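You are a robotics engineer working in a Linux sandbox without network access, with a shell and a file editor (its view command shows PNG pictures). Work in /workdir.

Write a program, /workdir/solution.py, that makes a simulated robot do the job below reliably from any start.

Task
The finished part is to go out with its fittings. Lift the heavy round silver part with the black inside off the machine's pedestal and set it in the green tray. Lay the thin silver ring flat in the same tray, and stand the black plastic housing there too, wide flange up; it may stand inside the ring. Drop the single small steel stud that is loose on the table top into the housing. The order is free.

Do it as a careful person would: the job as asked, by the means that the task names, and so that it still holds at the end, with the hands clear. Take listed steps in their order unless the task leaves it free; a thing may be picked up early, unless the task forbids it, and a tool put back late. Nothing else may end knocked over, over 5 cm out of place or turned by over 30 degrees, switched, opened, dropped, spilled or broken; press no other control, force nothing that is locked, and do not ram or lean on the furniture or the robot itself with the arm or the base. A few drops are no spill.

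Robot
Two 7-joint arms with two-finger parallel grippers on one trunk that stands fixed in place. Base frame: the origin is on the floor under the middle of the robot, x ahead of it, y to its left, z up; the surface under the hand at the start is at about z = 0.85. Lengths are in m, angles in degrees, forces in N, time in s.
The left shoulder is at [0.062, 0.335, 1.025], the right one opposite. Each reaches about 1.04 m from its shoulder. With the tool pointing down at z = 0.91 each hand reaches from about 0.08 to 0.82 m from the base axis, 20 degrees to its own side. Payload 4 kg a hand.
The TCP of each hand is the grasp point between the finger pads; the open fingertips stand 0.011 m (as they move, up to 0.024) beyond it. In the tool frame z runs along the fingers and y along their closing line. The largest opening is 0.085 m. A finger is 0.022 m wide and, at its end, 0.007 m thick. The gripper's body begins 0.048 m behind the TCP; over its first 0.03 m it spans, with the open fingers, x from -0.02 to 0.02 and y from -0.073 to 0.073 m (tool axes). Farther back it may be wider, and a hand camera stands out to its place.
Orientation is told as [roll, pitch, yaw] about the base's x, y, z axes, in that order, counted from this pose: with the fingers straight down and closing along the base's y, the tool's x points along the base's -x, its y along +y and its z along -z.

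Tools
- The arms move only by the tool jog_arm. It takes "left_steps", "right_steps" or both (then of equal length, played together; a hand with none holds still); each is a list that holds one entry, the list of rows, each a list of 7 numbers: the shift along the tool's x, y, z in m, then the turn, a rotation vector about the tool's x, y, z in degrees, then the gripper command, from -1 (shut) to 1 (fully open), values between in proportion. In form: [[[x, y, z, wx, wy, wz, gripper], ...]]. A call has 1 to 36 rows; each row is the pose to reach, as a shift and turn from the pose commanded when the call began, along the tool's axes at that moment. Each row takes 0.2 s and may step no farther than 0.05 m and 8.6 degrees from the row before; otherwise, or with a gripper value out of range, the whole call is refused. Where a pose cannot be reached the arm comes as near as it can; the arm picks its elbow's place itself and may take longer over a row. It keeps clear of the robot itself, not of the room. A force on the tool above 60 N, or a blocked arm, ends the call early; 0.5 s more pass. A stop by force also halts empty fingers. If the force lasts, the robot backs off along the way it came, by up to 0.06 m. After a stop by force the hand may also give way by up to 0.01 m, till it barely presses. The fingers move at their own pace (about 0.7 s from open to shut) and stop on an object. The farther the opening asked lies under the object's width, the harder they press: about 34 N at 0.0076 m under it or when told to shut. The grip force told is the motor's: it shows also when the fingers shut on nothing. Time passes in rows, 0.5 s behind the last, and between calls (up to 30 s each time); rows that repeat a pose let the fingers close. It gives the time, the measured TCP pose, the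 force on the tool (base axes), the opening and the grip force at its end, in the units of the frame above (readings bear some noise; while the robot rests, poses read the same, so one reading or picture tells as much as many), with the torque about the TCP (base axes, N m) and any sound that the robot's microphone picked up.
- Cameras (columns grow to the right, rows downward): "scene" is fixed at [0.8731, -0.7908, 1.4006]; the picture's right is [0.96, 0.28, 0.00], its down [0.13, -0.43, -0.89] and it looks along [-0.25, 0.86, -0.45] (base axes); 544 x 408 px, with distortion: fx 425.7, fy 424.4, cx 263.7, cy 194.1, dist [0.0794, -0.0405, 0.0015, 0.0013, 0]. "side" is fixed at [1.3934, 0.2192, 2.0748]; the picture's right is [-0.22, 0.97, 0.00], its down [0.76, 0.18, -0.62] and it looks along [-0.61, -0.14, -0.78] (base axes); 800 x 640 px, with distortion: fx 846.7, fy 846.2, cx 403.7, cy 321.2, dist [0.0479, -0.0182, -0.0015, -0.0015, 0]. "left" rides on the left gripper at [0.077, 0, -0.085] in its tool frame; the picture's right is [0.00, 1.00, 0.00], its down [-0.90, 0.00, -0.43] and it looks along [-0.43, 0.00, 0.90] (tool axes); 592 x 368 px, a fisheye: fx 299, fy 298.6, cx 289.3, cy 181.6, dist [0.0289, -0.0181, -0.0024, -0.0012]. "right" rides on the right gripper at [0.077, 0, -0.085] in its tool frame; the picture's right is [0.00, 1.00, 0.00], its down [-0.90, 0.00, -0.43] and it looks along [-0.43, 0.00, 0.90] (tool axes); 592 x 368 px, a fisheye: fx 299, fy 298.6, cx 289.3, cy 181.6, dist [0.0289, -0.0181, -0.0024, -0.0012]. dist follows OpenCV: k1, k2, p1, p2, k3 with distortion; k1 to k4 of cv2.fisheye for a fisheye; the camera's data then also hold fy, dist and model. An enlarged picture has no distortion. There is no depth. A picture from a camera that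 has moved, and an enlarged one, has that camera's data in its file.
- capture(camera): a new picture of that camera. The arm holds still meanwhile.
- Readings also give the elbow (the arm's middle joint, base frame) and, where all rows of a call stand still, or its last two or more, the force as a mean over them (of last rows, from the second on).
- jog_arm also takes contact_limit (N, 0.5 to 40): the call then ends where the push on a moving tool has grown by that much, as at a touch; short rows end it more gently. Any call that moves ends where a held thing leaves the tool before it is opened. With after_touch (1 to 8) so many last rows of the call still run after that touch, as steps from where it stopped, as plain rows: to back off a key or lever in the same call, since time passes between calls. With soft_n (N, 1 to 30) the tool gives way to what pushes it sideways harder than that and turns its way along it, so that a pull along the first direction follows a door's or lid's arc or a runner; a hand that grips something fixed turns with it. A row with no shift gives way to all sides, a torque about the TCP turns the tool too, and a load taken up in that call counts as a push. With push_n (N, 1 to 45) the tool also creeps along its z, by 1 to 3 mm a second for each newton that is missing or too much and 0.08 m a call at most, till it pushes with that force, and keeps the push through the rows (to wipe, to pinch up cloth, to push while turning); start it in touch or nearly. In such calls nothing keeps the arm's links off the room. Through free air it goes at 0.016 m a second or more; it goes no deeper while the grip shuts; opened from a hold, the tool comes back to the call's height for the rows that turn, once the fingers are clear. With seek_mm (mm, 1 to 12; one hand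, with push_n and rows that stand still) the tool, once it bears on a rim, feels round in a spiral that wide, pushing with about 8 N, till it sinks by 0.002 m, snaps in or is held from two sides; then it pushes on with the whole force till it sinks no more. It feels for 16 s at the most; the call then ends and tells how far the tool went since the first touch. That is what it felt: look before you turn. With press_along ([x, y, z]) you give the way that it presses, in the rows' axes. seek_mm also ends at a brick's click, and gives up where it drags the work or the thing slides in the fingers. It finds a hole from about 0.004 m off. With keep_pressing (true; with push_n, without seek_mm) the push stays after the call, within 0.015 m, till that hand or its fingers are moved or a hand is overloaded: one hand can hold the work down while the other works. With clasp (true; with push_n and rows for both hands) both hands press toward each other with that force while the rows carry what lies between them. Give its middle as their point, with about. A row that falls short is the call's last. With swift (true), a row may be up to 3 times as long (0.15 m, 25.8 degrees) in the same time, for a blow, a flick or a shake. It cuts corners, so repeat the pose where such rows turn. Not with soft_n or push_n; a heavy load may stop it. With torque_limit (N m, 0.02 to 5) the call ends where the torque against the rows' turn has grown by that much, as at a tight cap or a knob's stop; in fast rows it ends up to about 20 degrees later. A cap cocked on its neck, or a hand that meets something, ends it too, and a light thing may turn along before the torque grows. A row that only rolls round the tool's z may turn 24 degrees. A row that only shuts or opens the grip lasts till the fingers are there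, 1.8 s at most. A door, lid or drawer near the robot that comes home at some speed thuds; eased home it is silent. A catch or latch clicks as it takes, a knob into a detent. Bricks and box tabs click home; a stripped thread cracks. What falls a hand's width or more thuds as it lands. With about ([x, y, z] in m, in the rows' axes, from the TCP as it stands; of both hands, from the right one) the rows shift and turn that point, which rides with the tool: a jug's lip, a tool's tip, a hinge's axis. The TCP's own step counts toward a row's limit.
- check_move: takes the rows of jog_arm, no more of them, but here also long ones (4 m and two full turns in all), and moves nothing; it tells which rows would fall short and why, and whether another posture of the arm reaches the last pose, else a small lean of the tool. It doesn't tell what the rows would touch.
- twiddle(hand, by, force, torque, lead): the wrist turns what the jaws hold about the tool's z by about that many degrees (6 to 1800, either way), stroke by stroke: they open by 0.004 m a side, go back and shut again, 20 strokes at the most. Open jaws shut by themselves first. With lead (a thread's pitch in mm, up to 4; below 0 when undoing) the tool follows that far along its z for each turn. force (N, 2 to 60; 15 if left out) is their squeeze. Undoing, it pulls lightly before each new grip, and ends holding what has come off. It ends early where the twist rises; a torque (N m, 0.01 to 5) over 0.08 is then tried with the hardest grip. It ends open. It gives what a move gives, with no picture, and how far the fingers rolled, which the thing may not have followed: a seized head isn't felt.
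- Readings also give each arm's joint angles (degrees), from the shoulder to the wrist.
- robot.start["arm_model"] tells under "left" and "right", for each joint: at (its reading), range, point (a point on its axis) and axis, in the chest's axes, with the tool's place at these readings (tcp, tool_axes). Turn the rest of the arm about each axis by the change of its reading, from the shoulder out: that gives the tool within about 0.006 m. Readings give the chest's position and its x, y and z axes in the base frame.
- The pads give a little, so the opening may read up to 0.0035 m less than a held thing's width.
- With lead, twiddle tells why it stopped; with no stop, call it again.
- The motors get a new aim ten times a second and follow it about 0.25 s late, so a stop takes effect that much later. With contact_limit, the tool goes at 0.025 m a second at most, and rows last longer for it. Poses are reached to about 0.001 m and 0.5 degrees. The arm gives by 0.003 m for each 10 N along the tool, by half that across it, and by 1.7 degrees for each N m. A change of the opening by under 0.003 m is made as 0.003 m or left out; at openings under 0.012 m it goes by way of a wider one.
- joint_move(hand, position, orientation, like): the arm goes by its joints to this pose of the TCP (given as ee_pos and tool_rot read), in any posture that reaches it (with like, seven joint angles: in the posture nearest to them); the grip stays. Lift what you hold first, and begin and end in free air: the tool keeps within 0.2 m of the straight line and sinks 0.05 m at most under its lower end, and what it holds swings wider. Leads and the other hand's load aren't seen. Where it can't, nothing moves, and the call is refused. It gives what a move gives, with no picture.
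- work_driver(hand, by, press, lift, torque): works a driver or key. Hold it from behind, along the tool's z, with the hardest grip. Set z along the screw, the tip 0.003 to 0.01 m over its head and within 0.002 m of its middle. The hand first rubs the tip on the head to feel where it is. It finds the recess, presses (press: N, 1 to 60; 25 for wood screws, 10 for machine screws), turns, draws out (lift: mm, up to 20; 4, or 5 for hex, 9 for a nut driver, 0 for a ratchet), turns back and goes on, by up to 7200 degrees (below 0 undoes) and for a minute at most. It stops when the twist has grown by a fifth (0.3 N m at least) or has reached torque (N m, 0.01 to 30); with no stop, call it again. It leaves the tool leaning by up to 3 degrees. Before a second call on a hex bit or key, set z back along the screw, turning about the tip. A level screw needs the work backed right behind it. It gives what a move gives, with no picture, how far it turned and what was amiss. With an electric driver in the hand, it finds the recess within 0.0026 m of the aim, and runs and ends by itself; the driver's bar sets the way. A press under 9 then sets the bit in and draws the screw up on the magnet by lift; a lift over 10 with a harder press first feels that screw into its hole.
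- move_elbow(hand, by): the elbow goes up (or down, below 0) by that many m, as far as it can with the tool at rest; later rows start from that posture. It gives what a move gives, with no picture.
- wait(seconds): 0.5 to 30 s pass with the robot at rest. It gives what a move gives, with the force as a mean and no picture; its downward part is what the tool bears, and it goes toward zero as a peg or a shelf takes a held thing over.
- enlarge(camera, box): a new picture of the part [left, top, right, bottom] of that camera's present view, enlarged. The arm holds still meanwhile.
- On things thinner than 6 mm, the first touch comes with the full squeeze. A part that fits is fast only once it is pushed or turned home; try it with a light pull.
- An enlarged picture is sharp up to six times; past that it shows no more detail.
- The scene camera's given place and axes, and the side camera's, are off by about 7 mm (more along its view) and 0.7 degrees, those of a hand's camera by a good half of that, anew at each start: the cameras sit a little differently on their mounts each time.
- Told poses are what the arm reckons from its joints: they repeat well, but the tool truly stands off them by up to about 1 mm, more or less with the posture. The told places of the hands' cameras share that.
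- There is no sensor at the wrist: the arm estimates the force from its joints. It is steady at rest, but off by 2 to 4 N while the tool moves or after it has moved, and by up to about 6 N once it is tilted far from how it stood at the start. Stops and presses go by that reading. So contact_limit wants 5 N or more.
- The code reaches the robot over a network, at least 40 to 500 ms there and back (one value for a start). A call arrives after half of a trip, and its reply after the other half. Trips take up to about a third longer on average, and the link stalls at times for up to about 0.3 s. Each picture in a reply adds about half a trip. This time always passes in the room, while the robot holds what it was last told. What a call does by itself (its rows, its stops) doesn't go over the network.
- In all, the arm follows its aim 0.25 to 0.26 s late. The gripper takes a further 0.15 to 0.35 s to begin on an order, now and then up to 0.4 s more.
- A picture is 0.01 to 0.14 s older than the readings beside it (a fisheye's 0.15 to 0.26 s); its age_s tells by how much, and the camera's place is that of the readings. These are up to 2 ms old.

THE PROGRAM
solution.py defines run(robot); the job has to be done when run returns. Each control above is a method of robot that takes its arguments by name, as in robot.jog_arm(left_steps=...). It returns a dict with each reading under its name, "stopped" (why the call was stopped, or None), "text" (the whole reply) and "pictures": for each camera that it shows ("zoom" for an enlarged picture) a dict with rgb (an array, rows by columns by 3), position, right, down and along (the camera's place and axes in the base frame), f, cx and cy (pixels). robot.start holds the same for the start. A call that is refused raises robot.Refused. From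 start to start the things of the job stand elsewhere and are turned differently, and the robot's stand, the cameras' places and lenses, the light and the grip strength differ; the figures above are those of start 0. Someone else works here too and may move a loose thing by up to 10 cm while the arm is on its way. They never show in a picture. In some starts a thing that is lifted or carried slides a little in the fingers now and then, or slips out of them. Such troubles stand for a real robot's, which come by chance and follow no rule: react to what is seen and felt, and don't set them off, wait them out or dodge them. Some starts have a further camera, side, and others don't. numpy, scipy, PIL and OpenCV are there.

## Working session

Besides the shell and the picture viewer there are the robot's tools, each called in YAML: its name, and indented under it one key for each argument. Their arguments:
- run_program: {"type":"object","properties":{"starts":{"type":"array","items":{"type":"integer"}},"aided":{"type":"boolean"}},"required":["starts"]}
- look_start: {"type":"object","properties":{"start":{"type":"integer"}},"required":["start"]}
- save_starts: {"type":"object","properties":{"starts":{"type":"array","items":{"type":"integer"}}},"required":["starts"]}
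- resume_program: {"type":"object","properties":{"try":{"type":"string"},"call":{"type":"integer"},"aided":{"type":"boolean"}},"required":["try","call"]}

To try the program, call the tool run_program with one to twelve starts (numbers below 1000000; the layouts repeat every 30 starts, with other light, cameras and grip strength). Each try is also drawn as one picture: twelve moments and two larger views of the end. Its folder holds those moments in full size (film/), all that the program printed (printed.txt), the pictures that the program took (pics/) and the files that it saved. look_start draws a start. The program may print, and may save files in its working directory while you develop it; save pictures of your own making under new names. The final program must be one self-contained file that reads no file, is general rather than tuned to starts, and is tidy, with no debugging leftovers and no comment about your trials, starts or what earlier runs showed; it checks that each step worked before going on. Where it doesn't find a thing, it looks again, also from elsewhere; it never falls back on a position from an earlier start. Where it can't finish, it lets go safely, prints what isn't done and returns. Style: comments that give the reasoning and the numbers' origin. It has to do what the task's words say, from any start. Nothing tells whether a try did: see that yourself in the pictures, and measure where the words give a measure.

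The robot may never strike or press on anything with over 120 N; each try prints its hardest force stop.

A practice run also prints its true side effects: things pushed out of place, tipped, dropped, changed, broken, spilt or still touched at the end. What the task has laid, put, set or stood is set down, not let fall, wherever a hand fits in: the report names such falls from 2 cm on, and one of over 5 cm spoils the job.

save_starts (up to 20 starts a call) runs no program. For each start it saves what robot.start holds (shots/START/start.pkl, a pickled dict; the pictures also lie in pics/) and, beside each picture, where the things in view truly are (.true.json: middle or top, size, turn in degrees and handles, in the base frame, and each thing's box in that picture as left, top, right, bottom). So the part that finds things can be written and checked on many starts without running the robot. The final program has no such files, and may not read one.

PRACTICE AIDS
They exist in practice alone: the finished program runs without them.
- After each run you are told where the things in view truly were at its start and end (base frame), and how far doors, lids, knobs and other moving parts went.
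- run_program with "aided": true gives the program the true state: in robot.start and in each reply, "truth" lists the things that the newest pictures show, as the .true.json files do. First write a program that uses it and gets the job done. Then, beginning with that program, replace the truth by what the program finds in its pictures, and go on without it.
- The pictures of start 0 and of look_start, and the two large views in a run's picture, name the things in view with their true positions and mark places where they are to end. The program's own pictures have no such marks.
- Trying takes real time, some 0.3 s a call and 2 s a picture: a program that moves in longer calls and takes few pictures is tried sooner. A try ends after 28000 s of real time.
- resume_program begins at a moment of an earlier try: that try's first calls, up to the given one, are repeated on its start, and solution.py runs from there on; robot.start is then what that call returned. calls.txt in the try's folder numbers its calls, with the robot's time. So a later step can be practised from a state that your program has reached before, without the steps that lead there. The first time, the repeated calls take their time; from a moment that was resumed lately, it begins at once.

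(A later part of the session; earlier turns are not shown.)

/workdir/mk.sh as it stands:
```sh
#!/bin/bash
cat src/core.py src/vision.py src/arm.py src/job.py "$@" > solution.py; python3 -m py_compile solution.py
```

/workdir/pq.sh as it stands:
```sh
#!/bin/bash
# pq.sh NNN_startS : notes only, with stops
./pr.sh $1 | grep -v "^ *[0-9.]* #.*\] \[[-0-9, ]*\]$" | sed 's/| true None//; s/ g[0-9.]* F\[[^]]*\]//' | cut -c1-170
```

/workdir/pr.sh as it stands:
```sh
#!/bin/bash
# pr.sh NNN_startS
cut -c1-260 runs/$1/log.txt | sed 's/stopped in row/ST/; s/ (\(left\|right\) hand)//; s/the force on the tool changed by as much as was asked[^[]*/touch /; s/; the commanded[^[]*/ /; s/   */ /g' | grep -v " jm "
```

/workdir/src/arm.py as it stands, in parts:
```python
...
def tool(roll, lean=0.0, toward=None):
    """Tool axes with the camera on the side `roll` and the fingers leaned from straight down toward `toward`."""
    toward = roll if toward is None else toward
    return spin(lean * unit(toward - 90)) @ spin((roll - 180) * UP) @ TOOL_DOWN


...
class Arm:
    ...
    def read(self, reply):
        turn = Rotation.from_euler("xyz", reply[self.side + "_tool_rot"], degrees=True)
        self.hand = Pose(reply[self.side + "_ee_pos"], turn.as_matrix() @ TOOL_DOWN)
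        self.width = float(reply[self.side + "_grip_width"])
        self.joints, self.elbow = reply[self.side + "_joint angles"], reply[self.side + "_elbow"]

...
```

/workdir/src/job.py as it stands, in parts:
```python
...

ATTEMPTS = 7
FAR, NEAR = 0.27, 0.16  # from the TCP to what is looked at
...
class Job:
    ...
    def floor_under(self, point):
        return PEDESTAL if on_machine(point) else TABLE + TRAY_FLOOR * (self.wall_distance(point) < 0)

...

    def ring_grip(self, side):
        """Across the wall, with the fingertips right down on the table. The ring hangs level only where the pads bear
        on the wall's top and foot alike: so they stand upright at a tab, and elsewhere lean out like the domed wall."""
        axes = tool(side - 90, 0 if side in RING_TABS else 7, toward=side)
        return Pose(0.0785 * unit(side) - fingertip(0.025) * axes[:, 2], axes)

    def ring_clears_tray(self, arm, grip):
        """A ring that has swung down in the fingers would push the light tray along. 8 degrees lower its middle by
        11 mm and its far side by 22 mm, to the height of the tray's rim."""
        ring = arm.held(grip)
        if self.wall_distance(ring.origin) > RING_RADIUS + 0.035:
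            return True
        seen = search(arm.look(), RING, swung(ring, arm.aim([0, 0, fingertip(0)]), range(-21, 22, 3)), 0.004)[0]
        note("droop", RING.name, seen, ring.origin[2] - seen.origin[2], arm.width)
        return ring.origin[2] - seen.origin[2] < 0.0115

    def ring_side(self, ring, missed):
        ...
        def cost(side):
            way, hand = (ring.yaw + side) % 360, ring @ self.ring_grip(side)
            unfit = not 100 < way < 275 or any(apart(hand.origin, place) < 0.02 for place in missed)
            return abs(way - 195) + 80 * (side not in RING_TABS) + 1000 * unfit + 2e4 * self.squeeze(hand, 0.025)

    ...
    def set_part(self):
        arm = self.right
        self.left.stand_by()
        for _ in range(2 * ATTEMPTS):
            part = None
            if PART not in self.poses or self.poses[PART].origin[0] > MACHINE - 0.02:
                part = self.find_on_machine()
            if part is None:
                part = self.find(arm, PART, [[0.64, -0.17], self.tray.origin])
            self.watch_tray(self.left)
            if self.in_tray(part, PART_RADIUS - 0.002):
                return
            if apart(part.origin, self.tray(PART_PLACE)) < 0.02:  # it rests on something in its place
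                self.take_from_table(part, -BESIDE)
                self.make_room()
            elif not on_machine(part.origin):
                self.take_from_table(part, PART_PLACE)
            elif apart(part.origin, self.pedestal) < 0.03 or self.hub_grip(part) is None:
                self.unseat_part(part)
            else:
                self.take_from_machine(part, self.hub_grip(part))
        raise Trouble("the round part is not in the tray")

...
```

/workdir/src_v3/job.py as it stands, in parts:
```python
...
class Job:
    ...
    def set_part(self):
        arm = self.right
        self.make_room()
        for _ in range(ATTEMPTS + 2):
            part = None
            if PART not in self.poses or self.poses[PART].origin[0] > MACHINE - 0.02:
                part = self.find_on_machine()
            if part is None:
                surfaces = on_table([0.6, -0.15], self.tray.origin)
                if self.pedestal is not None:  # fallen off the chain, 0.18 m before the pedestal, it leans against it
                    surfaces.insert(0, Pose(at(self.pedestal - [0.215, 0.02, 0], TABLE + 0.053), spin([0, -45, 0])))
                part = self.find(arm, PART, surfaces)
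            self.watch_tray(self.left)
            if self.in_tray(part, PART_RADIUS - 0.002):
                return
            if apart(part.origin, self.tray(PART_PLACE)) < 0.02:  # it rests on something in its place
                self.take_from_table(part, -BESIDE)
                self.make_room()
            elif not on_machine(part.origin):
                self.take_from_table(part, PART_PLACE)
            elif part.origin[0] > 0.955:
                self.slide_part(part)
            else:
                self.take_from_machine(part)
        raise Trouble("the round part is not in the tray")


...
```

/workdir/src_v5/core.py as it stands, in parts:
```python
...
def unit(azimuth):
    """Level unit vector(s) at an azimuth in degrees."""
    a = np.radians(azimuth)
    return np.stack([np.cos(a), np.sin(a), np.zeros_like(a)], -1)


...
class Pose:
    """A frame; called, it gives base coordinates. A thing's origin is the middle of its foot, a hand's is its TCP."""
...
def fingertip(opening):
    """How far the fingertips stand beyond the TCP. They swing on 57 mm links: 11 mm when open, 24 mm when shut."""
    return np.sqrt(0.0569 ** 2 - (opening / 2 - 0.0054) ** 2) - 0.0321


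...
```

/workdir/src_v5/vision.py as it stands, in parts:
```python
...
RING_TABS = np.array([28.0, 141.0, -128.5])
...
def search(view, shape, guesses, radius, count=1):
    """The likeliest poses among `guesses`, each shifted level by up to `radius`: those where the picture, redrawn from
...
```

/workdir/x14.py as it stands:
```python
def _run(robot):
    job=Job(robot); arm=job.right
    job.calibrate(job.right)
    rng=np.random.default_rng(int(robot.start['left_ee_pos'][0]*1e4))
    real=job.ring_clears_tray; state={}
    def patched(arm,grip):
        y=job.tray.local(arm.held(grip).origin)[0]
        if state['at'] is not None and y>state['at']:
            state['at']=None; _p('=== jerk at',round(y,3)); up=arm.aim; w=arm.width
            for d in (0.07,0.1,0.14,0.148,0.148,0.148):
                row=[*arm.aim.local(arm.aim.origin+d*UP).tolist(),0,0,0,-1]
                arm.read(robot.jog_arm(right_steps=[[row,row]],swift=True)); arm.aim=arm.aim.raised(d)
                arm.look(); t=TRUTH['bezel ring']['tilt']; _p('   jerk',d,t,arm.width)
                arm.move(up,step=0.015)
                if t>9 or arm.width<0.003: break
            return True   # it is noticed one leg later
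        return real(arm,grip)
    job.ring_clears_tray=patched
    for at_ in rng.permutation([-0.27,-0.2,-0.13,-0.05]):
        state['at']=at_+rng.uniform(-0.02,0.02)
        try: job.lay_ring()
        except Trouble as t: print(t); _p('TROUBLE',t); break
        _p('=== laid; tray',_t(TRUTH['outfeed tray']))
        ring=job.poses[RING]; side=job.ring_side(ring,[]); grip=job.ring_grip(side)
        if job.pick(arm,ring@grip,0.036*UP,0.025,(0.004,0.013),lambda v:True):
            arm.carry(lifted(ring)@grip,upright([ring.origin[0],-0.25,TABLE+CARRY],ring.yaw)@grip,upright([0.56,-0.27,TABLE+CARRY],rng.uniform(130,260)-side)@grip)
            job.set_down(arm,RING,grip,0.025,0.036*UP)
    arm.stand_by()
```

```bash
cd /workdir && cat > pd.sh <<'E'
#!/bin/bash
./pq.sh $1 | grep -v calib | sed -E 's/.*droop ring: .* y[-0-9.]+ ([-0-9.e]+) ([0-9.]+) \| true .* t([0-9.]+) .*/\1 \2 \3/' | awk '{ if (NF==3 && $1 !~ /===/) printf "%.0f/t%.0f ", $1*1000,$3; else if ($2=="measured") printf "\n%s\n    ", $0; else if ($2 ~ /^#/) printf "\n   [%s] ", substr($0,1,130); else if ($2=="unmoved") printf "U "; else if ($1=="jerk") printf "j%s ",$3; else if ($2!="sighting") printf "\n%s ",$0 }'
E
chmod +x pd.sh; ./pd.sh 047_start21; echo; echo; ./pd.sh 047_start101 | cut -c1-150
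```

```text
 35.2 measured ring: [ 0.6401 -0.1931 0.8499] t0.9 y5.6 0.9271 | true [0.644,-0.193,0.865] t0 y6.0
    U 
=== jerk at -0.19 j20 24/t15 
   [ 65.5 #50 r [ 0.5971 -0.2586 0.8804] [0.0, -0.1, -32.9] w0.0094 ST 12: touch [-3, 42, -19, 80, 15, 61, 128]] 
 85.9 measured ring: [ 0.6384 -0.194 0.85 ] t0.5 y5.9 0.9062 | true [0.642,-0.194,0.865] t0 y6.0
    U 0/t0 0/t0 -0/t0 21/t15 
   [ 118.2 #90 r [ 0.5386 -0.2615 0.8936] [0.2, 0.1, -30.8] w0.0094 ST 9: touch [-7, 34, -23, 92, 15, 57, 128]] 
 137.9 measured ring: [ 0.5754 -0.1936 0.8644] t9.7 y8.0 0.9062 | true [0.581,-0.195,0.878] t9 y9.0
    U 13/t7 
   [ 166.0 #124 r [ 0.5358 -0.2616 0.8914] [0.4, -0.3, -30.3] w0.0094 ST 11: touch [0, 33, -12, 93, 8, 55, 135]] 
 185.8 measured ring: [ 0.5734 -0.1933 0.8647] t10.3 y9.1 0.9167 | true [0.579,-0.195,0.878] t9 y9.0
    U 11/t7 15/t9 
   [ 212.3 #158 r [ 0.5348 -0.2618 0.8912] [0.1, -0.1, -29.3] w0.0094 ST 10: touch [0, 33, -12, 93, 8, 55, 136]] 
 232.3 measured ring: [ 0.5714 -0.1926 0.8648] t10.0 y9.8 0.8542 | true [0.577,-0.194,0.878] t9 y10.0
    U 9/t6 15/t9 
   [ 258.7 #192 r [ 0.5344 -0.2612 0.8906] [0.0, 0.5, -28.8] w0.0094 ST 10: touch [1, 33, -11, 92, 7, 56, 137]] 
 278.5 measured ring: [ 0.5693 -0.1916 0.8647] t9.9 y9.9 0.8333 | true [0.575,-0.193,0.878] t9 y11.0
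    U 4/t3 7/t4 9/t4 9/t5 9/t5 16/t9 
   [ 315.1 #238 r [ 0.412 -0.2629 0.8903] [0.9, -0.3, -25.1] w0.0104 ST 11: touch [-1, 19, -14, 116, 6, 44, 138]] 
 334.4 measured ring: [ 0.448 -0.1892 0.8731] t14.9 y13.7 0.9062 | true [0.449,-0.194,0.886] t14 y13.0
    U 
   [ 348.3 #260 r [ 0.4148 -0.264 0.8777] [12.2, 6.4, -23.6] w0.0252 ST 9: touch [-14, 23, -16, 117, -12, 42, 163]] 4/t6 4/t1 4/t1 4/t1 4/t1 4/t1 23/t13 
   [ 374.1 #287 r [ 0.401 -0.1428 0.8845] [0.3, 0.1, -21.8] w0.0094 ST 11: touch [19, 24, -13, 111, 7, 46, 123]] 
TROUBLE the ring does not lie in the tray 


 33.8 measured ring: [ 0.5977 -0.2286 0.8503] t1.7 y-87.9 0.7604 | true [0.599,-0.228,0.865] t0 y-88.0
    U 
 55.2 measured ring: [ 0.6288 -0.1548 0.8508] t0.7 y-87.9 0.8854 | true [0.631,-0.155,0.865] t0 y-88.0
    U 0/t1 -0/t1 3/t1 0/t0 -0/t1 -0/t1 0/t1 0/t0 0/t0 0/t1 -0/t1 
=== jerk at -0.048 j1 j3 j3 j3 j5 j9 15/t9 
 154.9 measured ring: [ 0.3484 -0.0117 0.8538] t1.7 y-3.6 0.9375 | true [0.348,-0.012,0.869] t0 y-3.0
    U 0/t0 0/t0 1/t0 0/t0 0/t0 0/t0 0/t0 
 210.1 measured ring: [0.3425 0.0832 0.8538] t1.7 y19.5 0.9167 | true [0.342,0.083,0.869] t0 y20.0
    
=== laid; tray [0.344,0.000,0.862] t0 y-90.0 
 257.5 measured ring: [ 0.5611 -0.2688 0.8504] t1.5 y-90.1 0.875 | true [0.562,-0.268,0.865] t0 y-90.0
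    U 0/t0 0/t0 0/t0 0/t0 0/t0 1/t0 0/t0 -0/t0 0/t0 2/t0 2/t0 
=== jerk at -0.096 j0 j0 j0 j2 j1 j2 6/t2 6/t2 6/t2 2/t2 4/t2 6/t2 
 367.5 measured ring: [0.3419 0.0841 0.854 ] t1.8 y19.5 0.9271 | true [0.342,0.084,0.869] t0 y20.0
    
=== laid; tray [0.344,0.000,0.862] t0 y-90.0 
 415.5 measured ring: [ 0.5582 -0.268 0.85 ] t1.1 y17.5 0.9479 | true [0.559,-0.268,0.865] t0 y17.0
    U 0/t0 -0/t1 0/t1 0/t1 0/t1 0/t0 0/t1 0/t1 
=== jerk at -0.199 j1 j2 j3 j3 j3 j3 -1/t3 -3/t3 -3/t3 -3/t3 -2/t3 -2/t3 -4/t3 -2/t3 -4/t3 
 525.2 measured ring: [0.3446 0.0826 0.854 ] t1.8 y108.6 0.7604 | true [0.344,0.083,0.869] t0 y109.0
    
=== laid; tray [0.344,0.000,0.862] t0 y-90.0 
 572.4 measured ring: [ 0.56 -0.269 0.85 ] t0.7 y25.3 0.9688 | true [0.561,-0.269,0.865] t0 y25.0
    U 
=== jerk at -0.269 j3 j2 j0 j5 j9 j24 
   [ 620.7 #516 r [ 0.4839 -0.2498 0.8895] [0.3, 0.1, -103.7] w0.0036 ST 10: touch [15, 27, 6, 104, -4, 50, 69]] 
 638.7 measured ring: [ 0.5631 -0.268 0.85 ] t0.9 y26.6 0.9375 | true [0.564,-0.269,0.865] t0 y26.0
    U 0/t1 0/t1 0/t1 0/t1 0/t0 0/t0 0/t1 0/t0 0/t0 0/t0 -0/t0 0/t0 -0/t0 0/t0 0/t0 -0/t0 0/t0 0/t0 
 721.7 measured ring: [0.3433 0.0813 0.8545] t0.4 y108.3 0.9688 | true [0.343,0.081,0.869] t0 y108.0
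    
=== laid; tray [0.344,0.000,0.862] t0 y-90.0 
```

```bash
cd /workdir && python3 - <<'E'
j=open('src/job.py').read()
old=j[j.index("    def ring_grip(self"):j.index("    def ring_clears_tray(self")]
new='''    def ring_grip(self, ring, side):
        """Across the wall. The ring hangs level only where the pads bear on the wall's top and foot alike: so they
        stand upright at a tab and elsewhere lean out like the domed wall, and they go 5 mm past its foot if they can."""
        foot, axes = 0.0785 * unit(side), tool(side - 90, 0 if side in RING_TABS else 7, toward=side)
        past = np.clip(ring(foot)[2] - self.floor_under(ring(foot)), 0, 0.005)
        return Pose(foot - (fingertip(0.025) - past) * axes[:, 2], axes)

'''
j=j.replace(old,new).replace("self.ring_grip(side)","self.ring_grip(ring, side)").replace("ATTEMPTS = 7","ATTEMPTS = 10").replace("range(2 * ATTEMPTS)","range(ATTEMPTS + 2)")
open('src/job.py','w').write(j)
E
sed -i 's/job.ring_grip(side)/job.ring_grip(ring,side)/; s/\[-0.27,-0.2,-0.13,-0.05\]/[-0.22,-0.19,-0.14]/' x14.py; ./mk.sh debug.py x14.py;  ./pd.sh 047_start95 | cut -c1-150; ./pd.sh 047_start100 | cut -c1-150
```

```text
 35.5 measured ring: [ 0.6257 -0.2505 0.8502] t1.2 y175.2 0.8854 | true [0.628,-0.250,0.865] t0 y175.0
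    U 4/t0 2/t1 2/t1 3/t0 -0/t1 3/t1 3/t1 12/t7 
   [ 81.8 #68 r [ 0.3473 -0.279 0.8884] [1.4, 0.1, -41.4] w0.0101 ST 11: touch [-12, 13, -24, 128, 7, 40, 122]] 
 101.3 measured ring: [ 0.401 -0.2158 0.8672] t11.2 y-160.8 0.8542 | true [0.401,-0.220,0.881] t11 y-161.0
    U 
   [ 122.4 #96 r [ 0.349 -0.2717 0.9091] [-1.2, -0.1, -42.7] w0.0 ST 4: the held thing left the tool [-7, 12, -22, 124, 7, 47, 118]] 
 140.8 measured ring: [ 0.3941 -0.2191 0.8667] t10.2 y-159.5 0.8542 | true [0.394,-0.224,0.881] t11 y-161.0
    U 3/t3 6/t1 7/t1 4/t1 4/t2 2/t2 4/t2 4/t2 6/t2 
=== jerk at -0.038 j5 j21 22/t11 
   [ 196.1 #161 r [ 0.3676 -0.0812 0.8881] [-0.2, -0.3, -23.3] w0.0092 ST 11: touch [23, 25, -22, 109, 13, 48, 105]] 
 215.4 measured ring: [ 0.401 -0.0099 0.8538] t2.1 y-144.0 0.7917 | true [0.400,-0.009,0.869] t0 y-143.0
    U 9/t4 9/t4 8/t4 8/t5 8/t5 8/t4 
 271.0 measured ring: [0.4016 0.0808 0.8551] t1.5 y-139.9 0.8333 | true [0.401,0.081,0.869] t0 y-140.0
    
=== laid; tray [0.399,0.000,0.862] t0 y-90.0 
   [ 288.8 #229 r [ 0.3715 -0.142 0.92 ] [0.4, 0.2, -21.7] w0.0 ST 14: the held thing left the tool [9, 19, -27, 112, 10, 51, 117]] 
 308.7 measured ring: [ 0.4008 -0.0431 0.8541] t1.9 y-142.7 0.8333 | true [0.400,-0.043,0.869] t0 y-142.0
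    U 
=== jerk at -0.042 j5 j6 j9 j14 22/t13 
   [ 354.9 #279 r [ 0.3682 -0.1139 0.8834] [0.1, 0.1, -24.7] w0.0092 ST 11: touch [33, 22, -2, 114, 1, 45, 120]] 
 374.4 measured ring: [ 0.4032 -0.0433 0.8542] t2.1 y-144.9 0.8229 | true [0.403,-0.043,0.869] t0 y-144.0
    U 0/t1 0/t1 0/t1 0/t1 -0/t1 
   [ 402.2 #317 r [ 0.3701 -0.0334 0.9202] [0.0, -0.3, -21.2] w0.0 ST 2: the held thing left the tool [39, 24, -7, 101, 4, 55, 111]] 
   [ 402.8 #318 r [ 0.3701 -0.0334 0.9203] [0.0, -0.3, -21.2] w0.0 ST 1: the held thing left the tool [39, 24, -7, 101, 4, 55, 111]] 
 421.7 measured ring: [0.3985 0.0361 0.8554] t1.6 y-139.7 0.9375 | true [0.398,0.037,0.869] t0 y-140.0
    U -0/t0 -0/t0 -0/t0 0/t0 0/t0 
 475.0 measured ring: [0.4021 0.0813 0.8548] t1.4 y-140.0 0.8854 | true [0.402,0.082,0.869] t0 y-140.0
    
=== laid; tray [0.399,0.000,0.862] t0 y-90.0 
 524.5 measured ring: [ 0.5619 -0.2716 0.8501] t1.3 y-132.8 0.9167 | true [0.563,-0.271,0.865] t0 y-133.0
    U 
=== jerk at -0.271 j0 j0 j1 j1 j19 24/t14 
   [ 575.4 #439 r [ 0.5416 -0.3477 0.8816] [0.2, 0.1, -14.9] w0.0092 ST 12: touch [-11, 34, -13, 93, 9, 54, 160]] 
 595.9 measured ring: [ 0.5625 -0.2725 0.85 ] t1.4 y-133.9 0.9271 | true [0.563,-0.272,0.865] t0 y-134.0
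    U 0/t0 0/t0 -0/t0 0/t0 3/t0 3/t0 3/t0 0/t0 3/t0 0/t0 3/t0 -0/t0 -0/t0 0/t0 2/t0 -0/t0 -0/t0 0/t0 0/t0 0/t0 
 689.6 measured ring: [0.4012 0.0796 0.8539] t1.5 y-140.7 0.7708 | true [0.401,0.080,0.869] t0 y-140.0
    
=== laid; tray [0.399,0.000,0.862] t0 y-90.0 
 738.0 measured ring: [ 0.561 -0.2724 0.85 ] t1.6 y-160.7 0.9167 | true [0.562,-0.272,0.865] t0 y-161.0
    U 0/t0 0/t0 0/t0 0/t0 0/t0 0/t0 0/t0 0/t0 -0/t0 4/t0 0/t0 0/t0 0/t0 
=== jerk at -0.095 j1 j21 22/t12 
   [ 805.9 #632 r [ 0.366 -0.1373 0.8859] [0.1, -0.1, -24.4] w0.0092 ST 11: touch [12, 22, -26, 115, 14, 45, 110]] 
 825.0 measured ring: [ 0.4007 -0.0666 0.8538] t1.9 y-144.7 0.8021 | true [0.400,-0.066,0.869] t0 y-144.0
    U -0/t0 -0/t0 0/t0 0/t0 0/t0 0/t0 0/t0 0/t0 
 888.9 measured ring: [0.4019 0.0799 0.8539] t1.8 y-140.6 0.8542 | true [0.401,0.080,0.869] t0 y-140.0
    
=== laid; tray [0.399,0.000,0.862] t0 y-90.0 
   [ 920.7 #712 r [ 0.5089 -0.2113 0.8771] [0.2, 0.1, -138.7] w0.0092 ST 12: touch [28, 32, 19, 98, -13, 52, 38]] 

 35.9 measured ring: [ 0.627 -0.1151 0.8494] t1.5 y-5.6 0.9167 | true [0.627,-0.115,0.865] t0 y-6.0
    U 
=== jerk at -0.166 j0 j0 j1 j1 j1 j1 3/t0 3/t1 3/t1 0/t1 3/t1 3/t0 4/t1 0/t1 0/t1 4/t1 4/t1 4/t1 4/t1 4/t1 2/t1 2/t1 4/t1 
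 147.9 measured ring: [0.3586 0.1333 0.8536] t1.8 y20.1 0.875 | true [0.357,0.133,0.869] t0 y20.0
    
=== laid; tray [0.359,0.050,0.862] t0 y-90.0 
   [ 179.3 #147 r [ 0.4864 -0.2439 0.8825] [0.8, -0.3, -109.6] w0.0091 ST 12: touch [11, 28, 0, 103, 1, 49, 58]] 
 197.1 measured ring: [ 0.5622 -0.2705 0.8602] t6.2 y-70.0 0.8542 | true [0.562,-0.267,0.875] t7 y-70.0
    U -0/t1 4/t1 3/t1 
=== jerk at -0.188 j2 j2 j2 j2 j2 j2 6/t3 6/t3 3/t3 3/t2 4/t2 4/t2 4/t3 4/t3 4/t2 
 302.1 measured ring: [0.3595 0.1344 0.8534] t1.8 y19.7 0.8958 | true [0.358,0.135,0.869] t0 y20.0
    
=== laid; tray [0.359,0.050,0.862] t0 y-90.0 
   [ 333.5 #273 r [ 0.5014 -0.321 0.8919] [-0.1, 0.0, -49.2] w0.0096 ST 10: touch [12, 28, 15, 101, -9, 52, 138]] 
 354.8 measured ring: [ 0.5611 -0.2711 0.8604] t8.2 y-10.3 0.9479 | true [0.561,-0.269,0.875] t7 y-10.0
    U 18/t9 
   [ 386.3 #313 r [ 0.3167 -0.3066 0.879 ] [0.3, -0.1, -33.2] w0.0091 ST 12: touch [-17, 11, -25, 133, 7, 37, 134]] 
 411.9 measured ring: [ 0.3602 -0.2392 0.8489] t1.0 y6.2 0.9583 | true [0.359,-0.240,0.865] t0 y6.0
    U -0/t1 0/t1 2/t1 0/t1 -0/t1 -0/t1 0/t1 0/t1 
=== jerk at -0.111 j1 j1 j1 j1 j1 j1 -0/t1 0/t1 0/t1 -0/t1 0/t1 0/t1 0/t1 
 515.4 measured ring: [0.3588 0.1345 0.8533] t1.5 y19.4 0.8854 | true [0.357,0.135,0.869] t0 y19.0
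    
=== laid; tray [0.359,0.050,0.862] t0 y-90.0 
   [ 547.2 #442 r [ 0.4935 -0.2285 0.8808] [1.3, -0.1, -120.9] w0.0096 ST 12: touch [17, 28, 5, 102, -2, 49, 48]] 
 564.4 measured ring: [ 0.5637 -0.2699 0.8605] t6.2 y-81.8 0.8229 | true [0.564,-0.267,0.875] t7 y-82.0
    U 
 586.5 measured ring: [ 0.6279 -0.2664 0.8491] t0.8 y-79.2 0.8542 | true [0.628,-0.266,0.865] t0 y-79.0
    U 0/t1 -2/t1 -2/t2 -2/t2 -3/t2 -3/t2 -3/t2 -3/t2 
=== jerk at -0.014 j2 j2 j2 j2 j2 j2 -4/t2 -4/t2 -4/t2 
 693.0 measured ring: [0.3615 0.1333 0.8535] t1.7 y18.7 0.8854 | true [0.360,0.134,0.869] t0 y19.0
    
=== laid; tray [0.359,0.050,0.862] t0 y-90.0 
```

run_program:
  starts: [21,17]
  aided: true

```text
start 21: the program ran to its end; ended at 693 s after 539 calls; force stops 0; side effects: none; picture: runs/048_start21/film.png
truly, at the start (base frame, m): round part middle [0.93, -0.135, 0.992], turned -90.0 degrees; outfeed tray top [0.43, 0.0, 0.854], turned -90.0 degrees; bezel ring middle [0.644, -0.193, 0.865], turned 6.0 degrees; plastic housing middle [0.316, 0.337, 0.9], turned -85.0 degrees; spare stud middle [0.454, -0.326, 0.86], turned -24.0 degrees; outfeed tray middle [0.43, 0.0, 0.862], turned -90.0 degrees
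truly, at the end (base frame, m): round part middle [0.93, -0.135, 0.992], turned -90.0 degrees; outfeed tray top [0.43, -0.001, 0.854], turned -90.0 degrees; bezel ring middle [0.562, -0.271, 0.865], turned 99.0 degrees; plastic housing middle [0.316, 0.337, 0.9], turned -85.0 degrees; spare stud middle [0.454, -0.326, 0.86], turned -24.0 degrees
truly, parts that move: third chain link turns from -4 (shut) to 46 (open) degrees: 44.4 at the start, 44.4 to 44.4 on the way, 44.4 at the end; fourth chain link turns from -4 (shut) to 46 (open) degrees: 45.6 at the start, 45.6 to 45.6 on the way, 45.6 at the end; second chain link turns from -4 (shut) to 46 (open) degrees: -1.7 at the start, -1.7 to -1.7 on the way, -1.7 at the end; fifth chain link turns from -4 (shut) to 46 (open) degrees: 45.6 at the start, 45.6 to 45.6 on the way, 45.6 at the end; first chain link turns from -4 (shut) to 46 (open) degrees: 1.5 at the start, 1.5 to 1.5 on the way, 1.5 at the end; sixth chain link turns from -4 (shut) to 46 (open) degrees: 44.5 at the start, 44.5 to 44.5 on the way, 44.5 at the end; seventh chain link turns from -4 (shut) to 46 (open) degrees: -0 at the start, -0 to -0 on the way, -0 at the end; eighth chain link turns from -4 (shut) to 46 (open) degrees: 0 at the start, 0 to 0 on the way, 0 at the end

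start 17: the program ran to its end; ended at 900 s after 550 calls; force stops 0; side effects: none; picture: runs/048_start17/film.png
truly, at the start (base frame, m): round part middle [0.93, -0.134, 0.992], turned -90.0 degrees; outfeed tray top [0.331, 0.0, 0.854], turned -90.0 degrees; bezel ring middle [0.577, -0.275, 0.865], turned -94.0 degrees; plastic housing middle [0.361, 0.355, 0.9], turned 84.0 degrees; spare stud middle [0.447, -0.246, 0.86], turned 122.0 degrees; outfeed tray middle [0.331, 0.0, 0.862], turned -90.0 degrees
truly, at the end (base frame, m): round part middle [0.93, -0.134, 0.992], turned -90.0 degrees; outfeed tray top [0.332, -0.001, 0.854], turned -90.0 degrees; bezel ring middle [0.562, -0.268, 0.865], turned 102.0 degrees; plastic housing middle [0.361, 0.355, 0.9], turned 84.0 degrees; spare stud middle [0.447, -0.246, 0.86], turned 122.0 degrees
truly, parts that move: third chain link turns from -4 (shut) to 46 (open) degrees: 44.4 at the start, 44.4 to 44.4 on the way, 44.4 at the end; fourth chain link turns from -4 (shut) to 46 (open) degrees: 45.6 at the start, 45.6 to 45.6 on the way, 45.6 at the end; second chain link turns from -4 (shut) to 46 (open) degrees: -1.7 at the start, -1.7 to -1.7 on the way, -1.7 at the end; fifth chain link turns from -4 (shut) to 46 (open) degrees: 45.6 at the start, 45.6 to 45.6 on the way, 45.6 at the end; first chain link turns from -4 (shut) to 46 (open) degrees: 1.5 at the start, 1.5 to 1.5 on the way, 1.5 at the end; sixth chain link turns from -4 (shut) to 46 (open) degrees: 44.5 at the start, 44.5 to 44.5 on the way, 44.5 at the end; ninth chain link turns from -4 (shut) to 46 (open) degrees: 0 at the start, 0 to 0 on the way, 0 at the end; last chain link turns from -4 (shut) to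 46 (open) degrees: -0 at the start, -0 to -0 on the way, -0 at the end
```

```bash
cd /workdir; ./pd.sh 048_start21 | cut -c1-150; ./pd.sh 048_start17 | cut -c1-150
```

```text
 36.6 measured ring: [ 0.6404 -0.1929 0.8502] t1.5 y5.6 0.9271 | true [0.644,-0.193,0.865] t0 y6.0
    U 
 66.7 measured ring: [ 0.6419 -0.2575 0.8496] t0.4 y6.2 0.9271 | true [0.645,-0.258,0.865] t0 y7.0
    U 7/t3 6/t3 6/t4 6/t4 6/t4 9/t5 11/t7 
=== jerk at -0.226 j23 16/t8 
   [ 117.9 #92 r [ 0.3958 -0.2706 0.8866] [1.1, -0.1, -25.1] w0.0115 ST 12: touch [-12, 20, -27, 119, 12, 43, 133]] 
 137.1 measured ring: [ 0.432 -0.1962 0.8708] t13.7 y13.4 0.8854 | true [0.433,-0.201,0.884] t13 y13.0
    U 
   [ 150.4 #114 r [ 0.3988 -0.2696 0.8773] [11.0, 6.3, -24.5] w0.0252 ST 9: touch [-23, 23, -28, 119, -3, 41, 154]] 4/t6 4/t0 4/t0 23/t12 
   [ 167.4 #132 r [ 0.3995 -0.2396 0.9029] [0.3, 0.3, -22.4] w0.0094 ST 6: touch [-6, 19, -25, 116, 10, 48, 132]] 
 186.4 measured ring: [ 0.4293 -0.1687 0.873 ] t14.1 y15.5 0.9583 | true [0.430,-0.164,0.887] t12 y16.0
    U 4/t6 0/t1 0/t1 -0/t1 0/t1 -0/t1 0/t1 -0/t1 -0/t1 -0/t1 -0/t1 0/t1 
   [ 243.3 #198 r [0.4018 0.0061 0.8777] [-0.1, 0.0, -20.3] w0.0094 ST 11: touch [48, 33, 5, 94, -3, 53, 118]] 
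 266.0 measured ring: [0.4286 0.0801 0.8536] t1.0 y19.0 0.9688 | true [0.430,0.081,0.869] t0 y19.0
    
=== laid; tray [0.430,0.001,0.862] t0 y-90.0 
 318.3 measured ring: [ 0.5575 -0.27 0.8492] t0.8 y27.5 0.9479 | true [0.560,-0.270,0.865] t0 y28.0
    U 0/t0 0/t0 0/t0 4/t0 -1/t0 1/t0 2/t0 0/t1 2/t0 2/t0 -0/t0 3/t0 
=== jerk at -0.105 j5 j24 20/t10 
   [ 378.7 #303 r [ 0.3832 -0.1366 0.8927] [0.3, 0.1, -38.9] w0.0036 ST 10: touch [16, 22, -19, 112, 9, 47, 101]] 
 397.1 measured ring: [ 0.4341 -0.0733 0.8537] t1.3 y90.5 0.9479 | true [0.436,-0.073,0.869] t0 y90.0
    U 0/t1 0/t1 0/t0 -0/t0 0/t0 0/t0 0/t0 -0/t0 0/t0 
 459.0 measured ring: [0.4306 0.0795 0.8537] t0.5 y107.0 0.9479 | true [0.432,0.081,0.869] t0 y107.0
    
=== laid; tray [0.430,0.001,0.862] t0 y-90.0 
 505.1 measured ring: [ 0.5608 -0.2706 0.8491] t0.6 y63.0 0.9479 | true [0.563,-0.271,0.865] t0 y63.0
    U -0/t1 0/t1 0/t0 -0/t0 0/t0 -0/t0 3/t0 0/t0 
=== jerk at -0.176 j8 j23 
   [ 554.3 #443 r [ 0.3855 -0.2118 0.9134] [-0.1, -0.1, -35.0] w0.0036 ST 4: touch [-1, 17, -26, 116, 10, 49, 114]] 
 572.8 measured ring: [ 0.4349 -0.1435 0.8688] t11.4 y94.9 0.9583 | true [0.436,-0.139,0.883] t10 y95.0
    U 0/t1 0/t3 -0/t3 0/t3 0/t3 -0/t3 0/t3 -0/t3 0/t3 0/t3 -1/t3 
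   [ 624.1 #504 r [0.4018 0.0068 0.8778] [0.0, 0.1, -20.5] w0.0112 ST 11: touch [42, 33, -3, 94, 2, 53, 113]] 
 647.5 measured ring: [0.4304 0.0799 0.8541] t0.6 y107.2 0.9375 | true [0.432,0.081,0.869] t0 y107.0
    
=== laid; tray [0.430,0.001,0.862] t0 y-90.0 
   [ 677.8 #535 r [ 0.5218 -0.3389 0.8837] [0.1, -0.3, -29.1] w0.0101 ST 12: touch [3, 30, 7, 98, -4, 52, 156]] 

 44.4 measured ring: [ 0.5759 -0.2754 0.8488] t1.5 y-94.0 0.9062 | true [0.577,-0.275,0.865] t0 y-94.0
    U 
   [ 62.9 #37 r [ 0.5179 -0.2224 0.9208] [-0.1, -0.3, -132.4] w0.0 ST 2: the held thing left the tool [24, 29, 17, 93, -9, 60, 43]] 
 89.1 measured ring: [ 0.577 -0.275 0.8488] t1.7 y-92.7 0.8646 | true [0.578,-0.275,0.865] t0 y-93.0
    U 
 116.8 measured ring: [ 0.5769 -0.275 0.849 ] t1.4 y-92.8 0.8646 | true [0.578,-0.275,0.865] t0 y-93.0
    U 
   [ 136.0 #81 r [ 0.5036 -0.2946 0.8976] [-7.0, 0.0, -74.9] w0.0 ST 1: the held thing left the tool [-5, 33, -16, 92, 10, 63, 91]] 
 157.5 measured ring: [ 0.5755 -0.2769 0.8491] t1.4 y-95.0 0.8958 | true [0.576,-0.277,0.865] t0 y-95.0
    U 4/t1 2/t0 4/t0 2/t0 3/t0 23/t15 
   [ 209.5 #129 r [ 0.2753 -0.3286 0.8798] [-7.0, 0.0, -46.8] w0.0069 ST 12: touch [-16, 10, -25, 135, 12, 42, 115]] 
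 234.7 measured ring: [ 0.3305 -0.2761 0.8489] t1.3 y-67.1 0.9688 | true [0.330,-0.276,0.865] t0 y-67.0
    U 3/t0 4/t0 0/t0 4/t0 0/t0 0/t0 0/t0 0/t0 9/t5 11/t6 
=== jerk at -0.176 j6 j7 j8 j9 j10 14/t8 
   [ 328.8 #210 r [ 0.276 -0.1958 0.9019] [0.5, -0.1, -47.3] w0.0092 ST 7: touch [31, 6, 0, 132, 0, 42, 101]] 
 350.3 measured ring: [ 0.3338 -0.1429 0.8676] t11.3 y-7.3 0.8958 | true [0.334,-0.140,0.883] t10 y-7.0
    U 
   [ 363.8 #230 r [ 0.2796 -0.0823 0.881 ] [7.2, -9.3, -136.6] w0.0248 ST 9: touch [44, 24, -12, 112, 12, 55, -20]] -0/t6 -0/t4 -3/t5 0/t4 -0/t4 0/t4 
   [ 437.6 #290 r [0.3039 0.0081 0.8779] [0.1, 0.0, -19.9] w0.0103 ST 11: touch [32, 30, -31, 106, 20, 49, 87]] 
 461.3 measured ring: [0.3315 0.0828 0.8532] t1.3 y108.3 0.9167 | true [0.331,0.083,0.869] t0 y108.0
    
=== laid; tray [0.331,0.000,0.862] t0 y-90.0 
   [ 485.2 #315 r [ 0.3042 -0.0091 0.921 ] [0.2, 0.3, -20.5] w0.0 ST 5: the held thing left the tool [50, 21, -3, 106, 1, 53, 106]] 
 509.4 measured ring: [0.3319 0.0833 0.8531] t1.2 y108.1 0.9167 | true [0.332,0.083,0.869] t0 y108.0
    
=== laid; tray [0.331,0.000,0.862] t0 y-90.0 
   [ 541.7 #342 r [ 0.4908 -0.3062 0.8844] [0.0, 0.0, -62.3] w0.0099 ST 12: touch [15, 28, 17, 104, -10, 50, 124]] 
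 567.5 measured ring: [ 0.5593 -0.2692 0.8488] t0.7 y66.0 0.9271 | true [0.560,-0.269,0.865] t0 y66.0
    U 
 598.5 measured ring: [ 0.5611 -0.3316 0.8487] t1.1 y64.2 0.9583 | true [0.562,-0.332,0.865] t0 y64.0
    U 
   [ 626.0 #389 r [ 0.4899 -0.3656 0.8994] [-0.1, 0.2, -64.9] w0.0037 ST 8: touch [-13, 27, -12, 102, 6, 52, 114]] 
 647.9 measured ring: [ 0.5625 -0.3294 0.8486] t1.4 y65.5 0.8854 | true [0.564,-0.330,0.865] t0 y65.0
    U 0/t0 0/t1 
=== jerk at -0.207 j1 j1 j2 j2 j12 
   [ 726.8 #454 r [ 0.288 -0.2406 0.9137] [0.5, -0.1, -33.8] w0.0037 ST 4: touch [-11, 4, -33, 131, 3, 45, 122]] 
 757.3 measured ring: [ 0.3354 -0.1697 0.8726] t14.8 y96.3 0.8125 | true [0.336,-0.166,0.887] t12 y96.0
    U 0/t3 -3/t4 -2/t4 -4/t5 -4/t5 -2/t5 -2/t5 -2/t5 -2/t5 -2/t5 -1/t5 -4/t5 
   [ 827.0 #520 r [0.3036 0.0083 0.878 ] [0.0, 0.0, -20.3] w0.0103 ST 11: touch [41, 28, -18, 106, 11, 48, 95]] 
 850.6 measured ring: [0.3314 0.0834 0.8532] t1.0 y108.5 0.9062 | true [0.331,0.084,0.869] t0 y109.0
    
=== laid; tray [0.332,-0.002,0.862] t0 y-90.0 
   [ 883.4 #546 r [ 0.5266 -0.3385 0.881 ] [0.3, 0.0, -26.4] w0.0099 ST 12: touch [-4, 32, -4, 97, 2, 52, 153]] 
```

```bash
cd /workdir && ./pr.sh 048_start17 | awk '$1>55 && $1<140' | cut -c1-200; ./pr.sh 048_start17 | awk '$1>598 && $1<630' | cut -c1-200;
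```

```text
 60.1 #35 r [ 0.5173 -0.2223 0.8746] [-0.3, -0.2, -132.5] w0.0092 g22.0 F[-2.6, 0.8, 3.3] [24, 33, 16, 97, -11, 52, 44]
 61.4 #36 r [ 0.5173 -0.2225 0.8974] [-0.4, -0.1, -132.3] w0.0092 g21.7 F[-0.2, 1.6, -1.3] [24, 31, 16, 95, -10, 56, 44]
 62.9 #37 r [ 0.5179 -0.2224 0.9208] [-0.1, -0.3, -132.4] w0.0 g17.8 F[0.7, 1.3, 1.9] ST 2: the held thing left the tool [24, 29, 17, 93, -9, 60, 43]
 64.3 #38 r [ 0.5179 -0.2225 0.9207] [-0.1, -0.3, -132.4] w0.0 g18.0 F[0.6, 1.3, 2.0] [24, 29, 17, 93, -9, 60, 43]
 65.8 #39 r [ 0.5179 -0.2225 0.9208] [-0.1, -0.3, -132.4] w0.0 g18.3 F[0.5, 1.2, 1.8] [24, 29, 17, 93, -9, 60, 43]
 67.5 #40 r [ 0.5172 -0.2227 0.9567] [-0.1, -0.3, -132.4] w0.0 g18.4 F[0.5, 0.8, 3.1] [24, 27, 17, 90, -8, 65, 42]
 72.2 sighting ring: [ 0.5772 -0.2743 0.8497] t1.4 y-92.6 0.9792 | true [0.578,-0.275,0.865] t0 y-93.0
 89.1 measured ring: [ 0.577 -0.275 0.8488] t1.7 y-92.7 0.8646 | true [0.578,-0.275,0.865] t0 y-93.0
 99.5 unmoved ring: [ 0.5753 -0.2702 0.85 ] t0.0 y-92.7 0.61 0.005 | true [0.578,-0.275,0.865] t0 y-93.0
 105.0 sighting ring: [ 0.5773 -0.2744 0.85 ] t0.9 y-92.7 0.9792 | true [0.578,-0.275,0.865] t0 y-93.0
 116.8 measured ring: [ 0.5769 -0.275 0.849 ] t1.4 y-92.8 0.8646 | true [0.578,-0.275,0.865] t0 y-93.0
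 128.8 unmoved ring: [ 0.5751 -0.2739 0.85 ] t0.0 y-92.8 0.76 0.0019 | true [0.578,-0.275,0.865] t0 y-93.0
 134.0 #79 r [ 0.5036 -0.2952 0.8751] [-7.4, 0.0, -74.9] w0.0071 g21.7 F[-0.5, 1.0, 5.1] [-5, 35, -15, 93, 11, 61, 90]
 135.3 #80 r [ 0.5044 -0.2947 0.8994] [-6.9, -0.1, -74.9] w0.0021 g2.1 F[-1.2, 1.7, 3.0] [-5, 33, -16, 92, 10, 64, 91]
 136.0 #81 r [ 0.5036 -0.2946 0.8976] [-7.0, 0.0, -74.9] w0.0 g15.3 F[-0.7, 1.0, 2.5] ST 1: the held thing left the tool [-5, 33, -16, 92, 10, 63, 91]
 137.5 #82 r [ 0.5036 -0.2947 0.8975] [-7.0, 0.0, -74.9] w0.0 g15.8 F[-0.8, 0.9, 2.7] [-5, 33, -16, 92, 10, 63, 91]
 139.2 #83 r [ 0.5029 -0.2948 0.9336] [-7.0, 0.0, -74.9] w0.0 g15.9 F[0.0, -0.2, 1.6] [-5, 30, -16, 89, 10, 69, 92]
 598.5 measured ring: [ 0.5611 -0.3316 0.8487] t1.1 y64.2 0.9583 | true [0.562,-0.332,0.865] t0 y64.0
 610.3 unmoved ring: [ 0.5593 -0.3315 0.85 ] t0.0 y64.2 0.7 0.0018 | true [0.562,-0.332,0.865] t0 y64.0
 615.8 #382 r [ 0.4903 -0.3646 0.8749] [-0.5, 0.1, -64.9] w0.0113 g21.9 F[1.8, 0.1, 2.7] [-12, 29, -11, 103, 7, 49, 113]
 617.2 #383 r [ 0.4893 -0.3658 0.8987] [-0.1, 0.1, -64.9] w0.0032 g18.5 F[-2.6, 0.1, 3.1] [-13, 27, -11, 102, 6, 52, 114]
 618.7 #384 r [ 0.4897 -0.3653 0.8987] [-0.1, 0.1, -64.9] w0.0037 g18.6 F[-2.5, -1.3, 4.2] [-13, 27, -11, 102, 6, 52, 114]
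 622.0 #387 r [ 0.4895 -0.3645 0.9205] [-0.1, 0.2, -64.8] w0.0037 g18.7 F[0.0, 2.1, -0.2] [-13, 25, -12, 100, 6, 56, 114]
 623.5 #388 r [ 0.4895 -0.3647 0.9204] [-0.1, 0.2, -64.8] w0.0037 g19.1 F[0.1, 2.1, -0.1] [-13, 25, -12, 100, 6, 56, 114]
 626.0 #389 r [ 0.4899 -0.3656 0.8994] [-0.1, 0.2, -64.9] w0.0037 g18.9 F[0.2, 0.0, 1.5] ST 8: touch [-13, 27, -12, 102, 6, 52, 114]
```

```bash
cd /workdir && cat > g10.py <<'E'
import re,glob,numpy as np
for f in sorted(glob.glob('runs/04[5678]_*/log.txt')):
    last=None; prev=None; out=[]
    for l in open(f):
        m=re.search(r'(measured|unmoved) ring: .*true \[([^\]]*)\] t(\S+) y(\S+)',l)
        if m: last=(np.array(m[2].split(','),float),float(m[3]),float(m[4])); continue
        m=re.match(r'\s*([\d.]+)\s+#\d+ r \[([^\]]*)\] \[([^\]]*)\] w([\d.]+) g([\d.]+)',l)
        if m and last and float(m[5])>15 and 0.004<float(m[4])<0.02:
            p=np.array(m[2].split(),float); rot=np.array(m[3].split(','),float); c,t,y=last; last=None
            if t>1 or abs(rot[0])>3 or abs(rot[1])>3: continue
            d=p-c; side=(np.degrees(np.arctan2(d[1],d[0]))-y+180)%360-180
            tab=min((28,141,-128.5),key=lambda a:abs(a-side))
            if abs(tab-side)>12: continue
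            print(tab,f[5:17],m[1],'dt %.1f'%(np.radians(side-tab)*79),'r %.1f'%(np.hypot(*d[:2])*1000),'z %.1f'%((p[2]-c[2]+0.015)*1000),'dyaw %.1f'%((rot[2]+270-y-tab+180)%360-180),'w',float(m[4])*1000,'g',m[5])
E
python3 g10.py | sort -n
```

```text
-128.5 045_start101 173.2 dt 1.8 r 79.0 z 24.5 dyaw 0.5 w 9.6 g 20.5
-128.5 045_start101 269.6 dt 1.7 r 79.6 z 24.8 dyaw 0.3 w 10.0 g 20.9
-128.5 045_start101 313.7 dt 2.0 r 79.3 z 26.1 dyaw 0.5 w 9.2 g 20.7
-128.5 045_start101 462.6 dt 1.4 r 78.9 z 24.5 dyaw 0.7 w 9.6 g 20.9
-128.5 045_start101 555.7 dt 2.3 r 80.6 z 24.9 dyaw 0.1 w 10.0 g 20.5
-128.5 045_start101 604.0 dt 0.1 r 78.8 z 26.1 dyaw -0.9 w 9.2 g 20.7
-128.5 046_start100 50.6 dt 0.5 r 78.9 z 24.4 dyaw 0.4 w 9.1 g 23.8
-128.5 046_start101 46.3 dt 0.8 r 79.4 z 24.4 dyaw -0.1 w 9.2 g 20.9
-128.5 046_start21/ 51.3 dt -3.9 r 80.0 z 24.6 dyaw -0.3 w 9.4 g 19.6
-128.5 046_start21/ 91.4 dt -2.8 r 80.3 z 24.6 dyaw 0.1 w 9.4 g 19.3
-128.5 046_start27/ 48.2 dt 1.6 r 81.3 z 24.5 dyaw -0.2 w 9.5 g 30.3
-128.5 046_start36/ 58.7 dt 1.6 r 79.4 z 24.9 dyaw 0.0 w 9.299999999999999 g 33.7
-128.5 047_start100 162.8 dt 1.5 r 78.4 z 24.5 dyaw 0.1 w 9.1 g 24.0
-128.5 047_start100 320.5 dt 1.8 r 78.3 z 24.4 dyaw -0.2 w 9.6 g 23.6
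-128.5 047_start100 425.2 dt 1.2 r 77.0 z 24.3 dyaw 0.0 w 9.6 g 23.8
-128.5 047_start100 50.5 dt 0.9 r 79.1 z 24.8 dyaw 0.4 w 9.1 g 23.6
-128.5 047_start100 530.1 dt 2.8 r 78.4 z 24.4 dyaw 0.3 w 9.6 g 24.1
-128.5 047_start100 599.0 dt 2.3 r 78.9 z 24.4 dyaw -0.5 w 9.6 g 24.0
-128.5 047_start101 168.3 dt -0.5 r 77.8 z 24.4 dyaw -0.8 w 9.2 g 20.3
-128.5 047_start101 223.9 dt 0.1 r 78.0 z 24.5 dyaw -0.8 w 9.2 g 20.4
-128.5 047_start101 269.0 dt 0.7 r 78.9 z 24.5 dyaw -0.3 w 9.2 g 21.1
-128.5 047_start101 381.4 dt -1.2 r 78.3 z 24.5 dyaw -0.4 w 9.2 g 20.8
-128.5 047_start101 67.5 dt 1.5 r 80.5 z 24.5 dyaw 0.0 w 9.6 g 20.2
-128.5 047_start21/ 101.9 dt -2.5 r 80.6 z 24.3 dyaw -0.1 w 9.4 g 19.7
-128.5 047_start21/ 51.1 dt -3.7 r 80.3 z 24.4 dyaw -0.6 w 9.4 g 19.8
-128.5 048_start17/ 250.1 dt 0.2 r 78.3 z 24.5 dyaw 0.1 w 9.2 g 22.6
-128.5 048_start17/ 60.1 dt 1.5 r 79.6 z 24.6 dyaw 0.0 w 9.2 g 22.0
-128.5 048_start21/ 284.2 dt -0.9 r 79.6 z 24.2 dyaw -0.2 w 9.4 g 19.6
-128.5 048_start21/ 82.8 dt -4.0 r 79.9 z 25.0 dyaw -0.7 w 9.4 g 19.9
28 045_start95/ 175.7 dt 0.2 r 77.7 z 25.5 dyaw 0.3 w 9.2 g 22.9
28 045_start95/ 271.7 dt 1.8 r 81.7 z 24.8 dyaw 0.9 w 9.5 g 23.2
28 045_start95/ 305.4 dt -1.0 r 79.7 z 26.5 dyaw 0.2 w 9.2 g 23.1
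28 045_start95/ 473.5 dt -0.7 r 79.6 z 24.9 dyaw 0.2 w 9.2 g 23.0
28 045_start95/ 565.8 dt 1.3 r 80.9 z 24.7 dyaw 1.1 w 9.5 g 23.0
28 045_start95/ 617.1 dt 1.1 r 80.1 z 26.1 dyaw 1.1 w 9.2 g 23.1
28 046_start95/ 49.9 dt -0.9 r 80.4 z 24.3 dyaw 0.1 w 9.5 g 22.9
28 047_start95/ 229.6 dt -0.2 r 78.8 z 24.5 dyaw -1.1 w 9.2 g 22.9
28 047_start95/ 285.5 dt 0.2 r 78.5 z 24.5 dyaw 0.2 w 9.2 g 22.6
28 047_start95/ 326.0 dt -0.3 r 78.4 z 24.4 dyaw -0.5 w 9.5 g 22.7
28 047_start95/ 388.6 dt -1.4 r 79.1 z 24.4 dyaw -0.6 w 9.5 g 22.8
28 047_start95/ 436.1 dt 0.6 r 80.0 z 24.8 dyaw 0.1 w 9.2 g 23.1
28 047_start95/ 489.7 dt -0.1 r 79.5 z 24.3 dyaw 0.0 w 9.2 g 22.8
28 047_start95/ 49.7 dt -0.6 r 80.6 z 25.3 dyaw 0.2 w 9.2 g 22.2
28 047_start95/ 540.6 dt -0.7 r 79.6 z 24.6 dyaw 0.0 w 9.2 g 22.6
28 047_start95/ 612.2 dt 0.1 r 79.2 z 24.1 dyaw 0.1 w 9.2 g 23.1
28 047_start95/ 704.2 dt -1.2 r 79.3 z 24.2 dyaw -0.5 w 9.5 g 23.3
28 047_start95/ 753.0 dt -0.0 r 80.0 z 24.5 dyaw 0.5 w 9.2 g 23.0
28 047_start95/ 842.5 dt 0.2 r 79.4 z 24.7 dyaw -0.5 w 9.2 g 22.6
28 047_start95/ 903.0 dt 0.4 r 78.5 z 24.7 dyaw -0.8 w 9.2 g 22.6
141 046_start14/ 104.7 dt 0.1 r 77.7 z 24.4 dyaw 0.1 w 11.2 g 24.9
141 046_start14/ 61.1 dt -0.3 r 78.8 z 24.4 dyaw 0.2 w 11.2 g 25.0
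141 046_start15/ 74.4 dt -1.9 r 79.2 z 24.6 dyaw -0.1 w 11.2 g 23.0
141 047_start101 427.3 dt 0.8 r 79.5 z 24.6 dyaw 0.6 w 11.2 g 21.2
141 047_start101 539.3 dt -0.7 r 78.4 z 24.6 dyaw -0.3 w 11.2 g 21.1
141 047_start101 584.9 dt -0.1 r 79.5 z 24.9 dyaw 0.3 w 11.2 g 21.5
141 047_start101 650.9 dt 0.7 r 80.0 z 24.9 dyaw 0.8 w 10.8 g 21.2
141 047_start101 735.6 dt 0.5 r 79.2 z 25.7 dyaw 0.4 w 10.8 g 20.9
141 048_start17/ 483.6 dt 1.2 r 78.7 z 24.9 dyaw 0.5 w 10.8 g 21.7
141 048_start17/ 527.3 dt 0.0 r 78.5 z 24.3 dyaw 0.2 w 11.299999999999999 g 22.1
141 048_start17/ 615.8 dt -0.8 r 78.8 z 24.9 dyaw 0.1 w 11.299999999999999 g 21.9
141 048_start17/ 665.2 dt -0.9 r 80.0 z 25.0 dyaw 0.3 w 11.299999999999999 g 21.7
141 048_start17/ 868.4 dt 0.1 r 78.5 z 24.5 dyaw -0.3 w 11.299999999999999 g 21.8
141 048_start21/ 330.8 dt -0.9 r 80.9 z 24.3 dyaw -0.3 w 11.2 g 19.7
141 048_start21/ 410.8 dt -0.3 r 79.9 z 24.0 dyaw 0.7 w 11.2 g 19.8
141 048_start21/ 473.5 dt -1.0 r 80.1 z 24.2 dyaw 0.3 w 11.2 g 19.8
141 048_start21/ 518.8 dt -1.7 r 79.7 z 24.9 dyaw 0.2 w 10.8 g 19.5
141 048_start21/ 665.4 dt -0.7 r 80.2 z 24.4 dyaw 0.1 w 11.2 g 19.7
```

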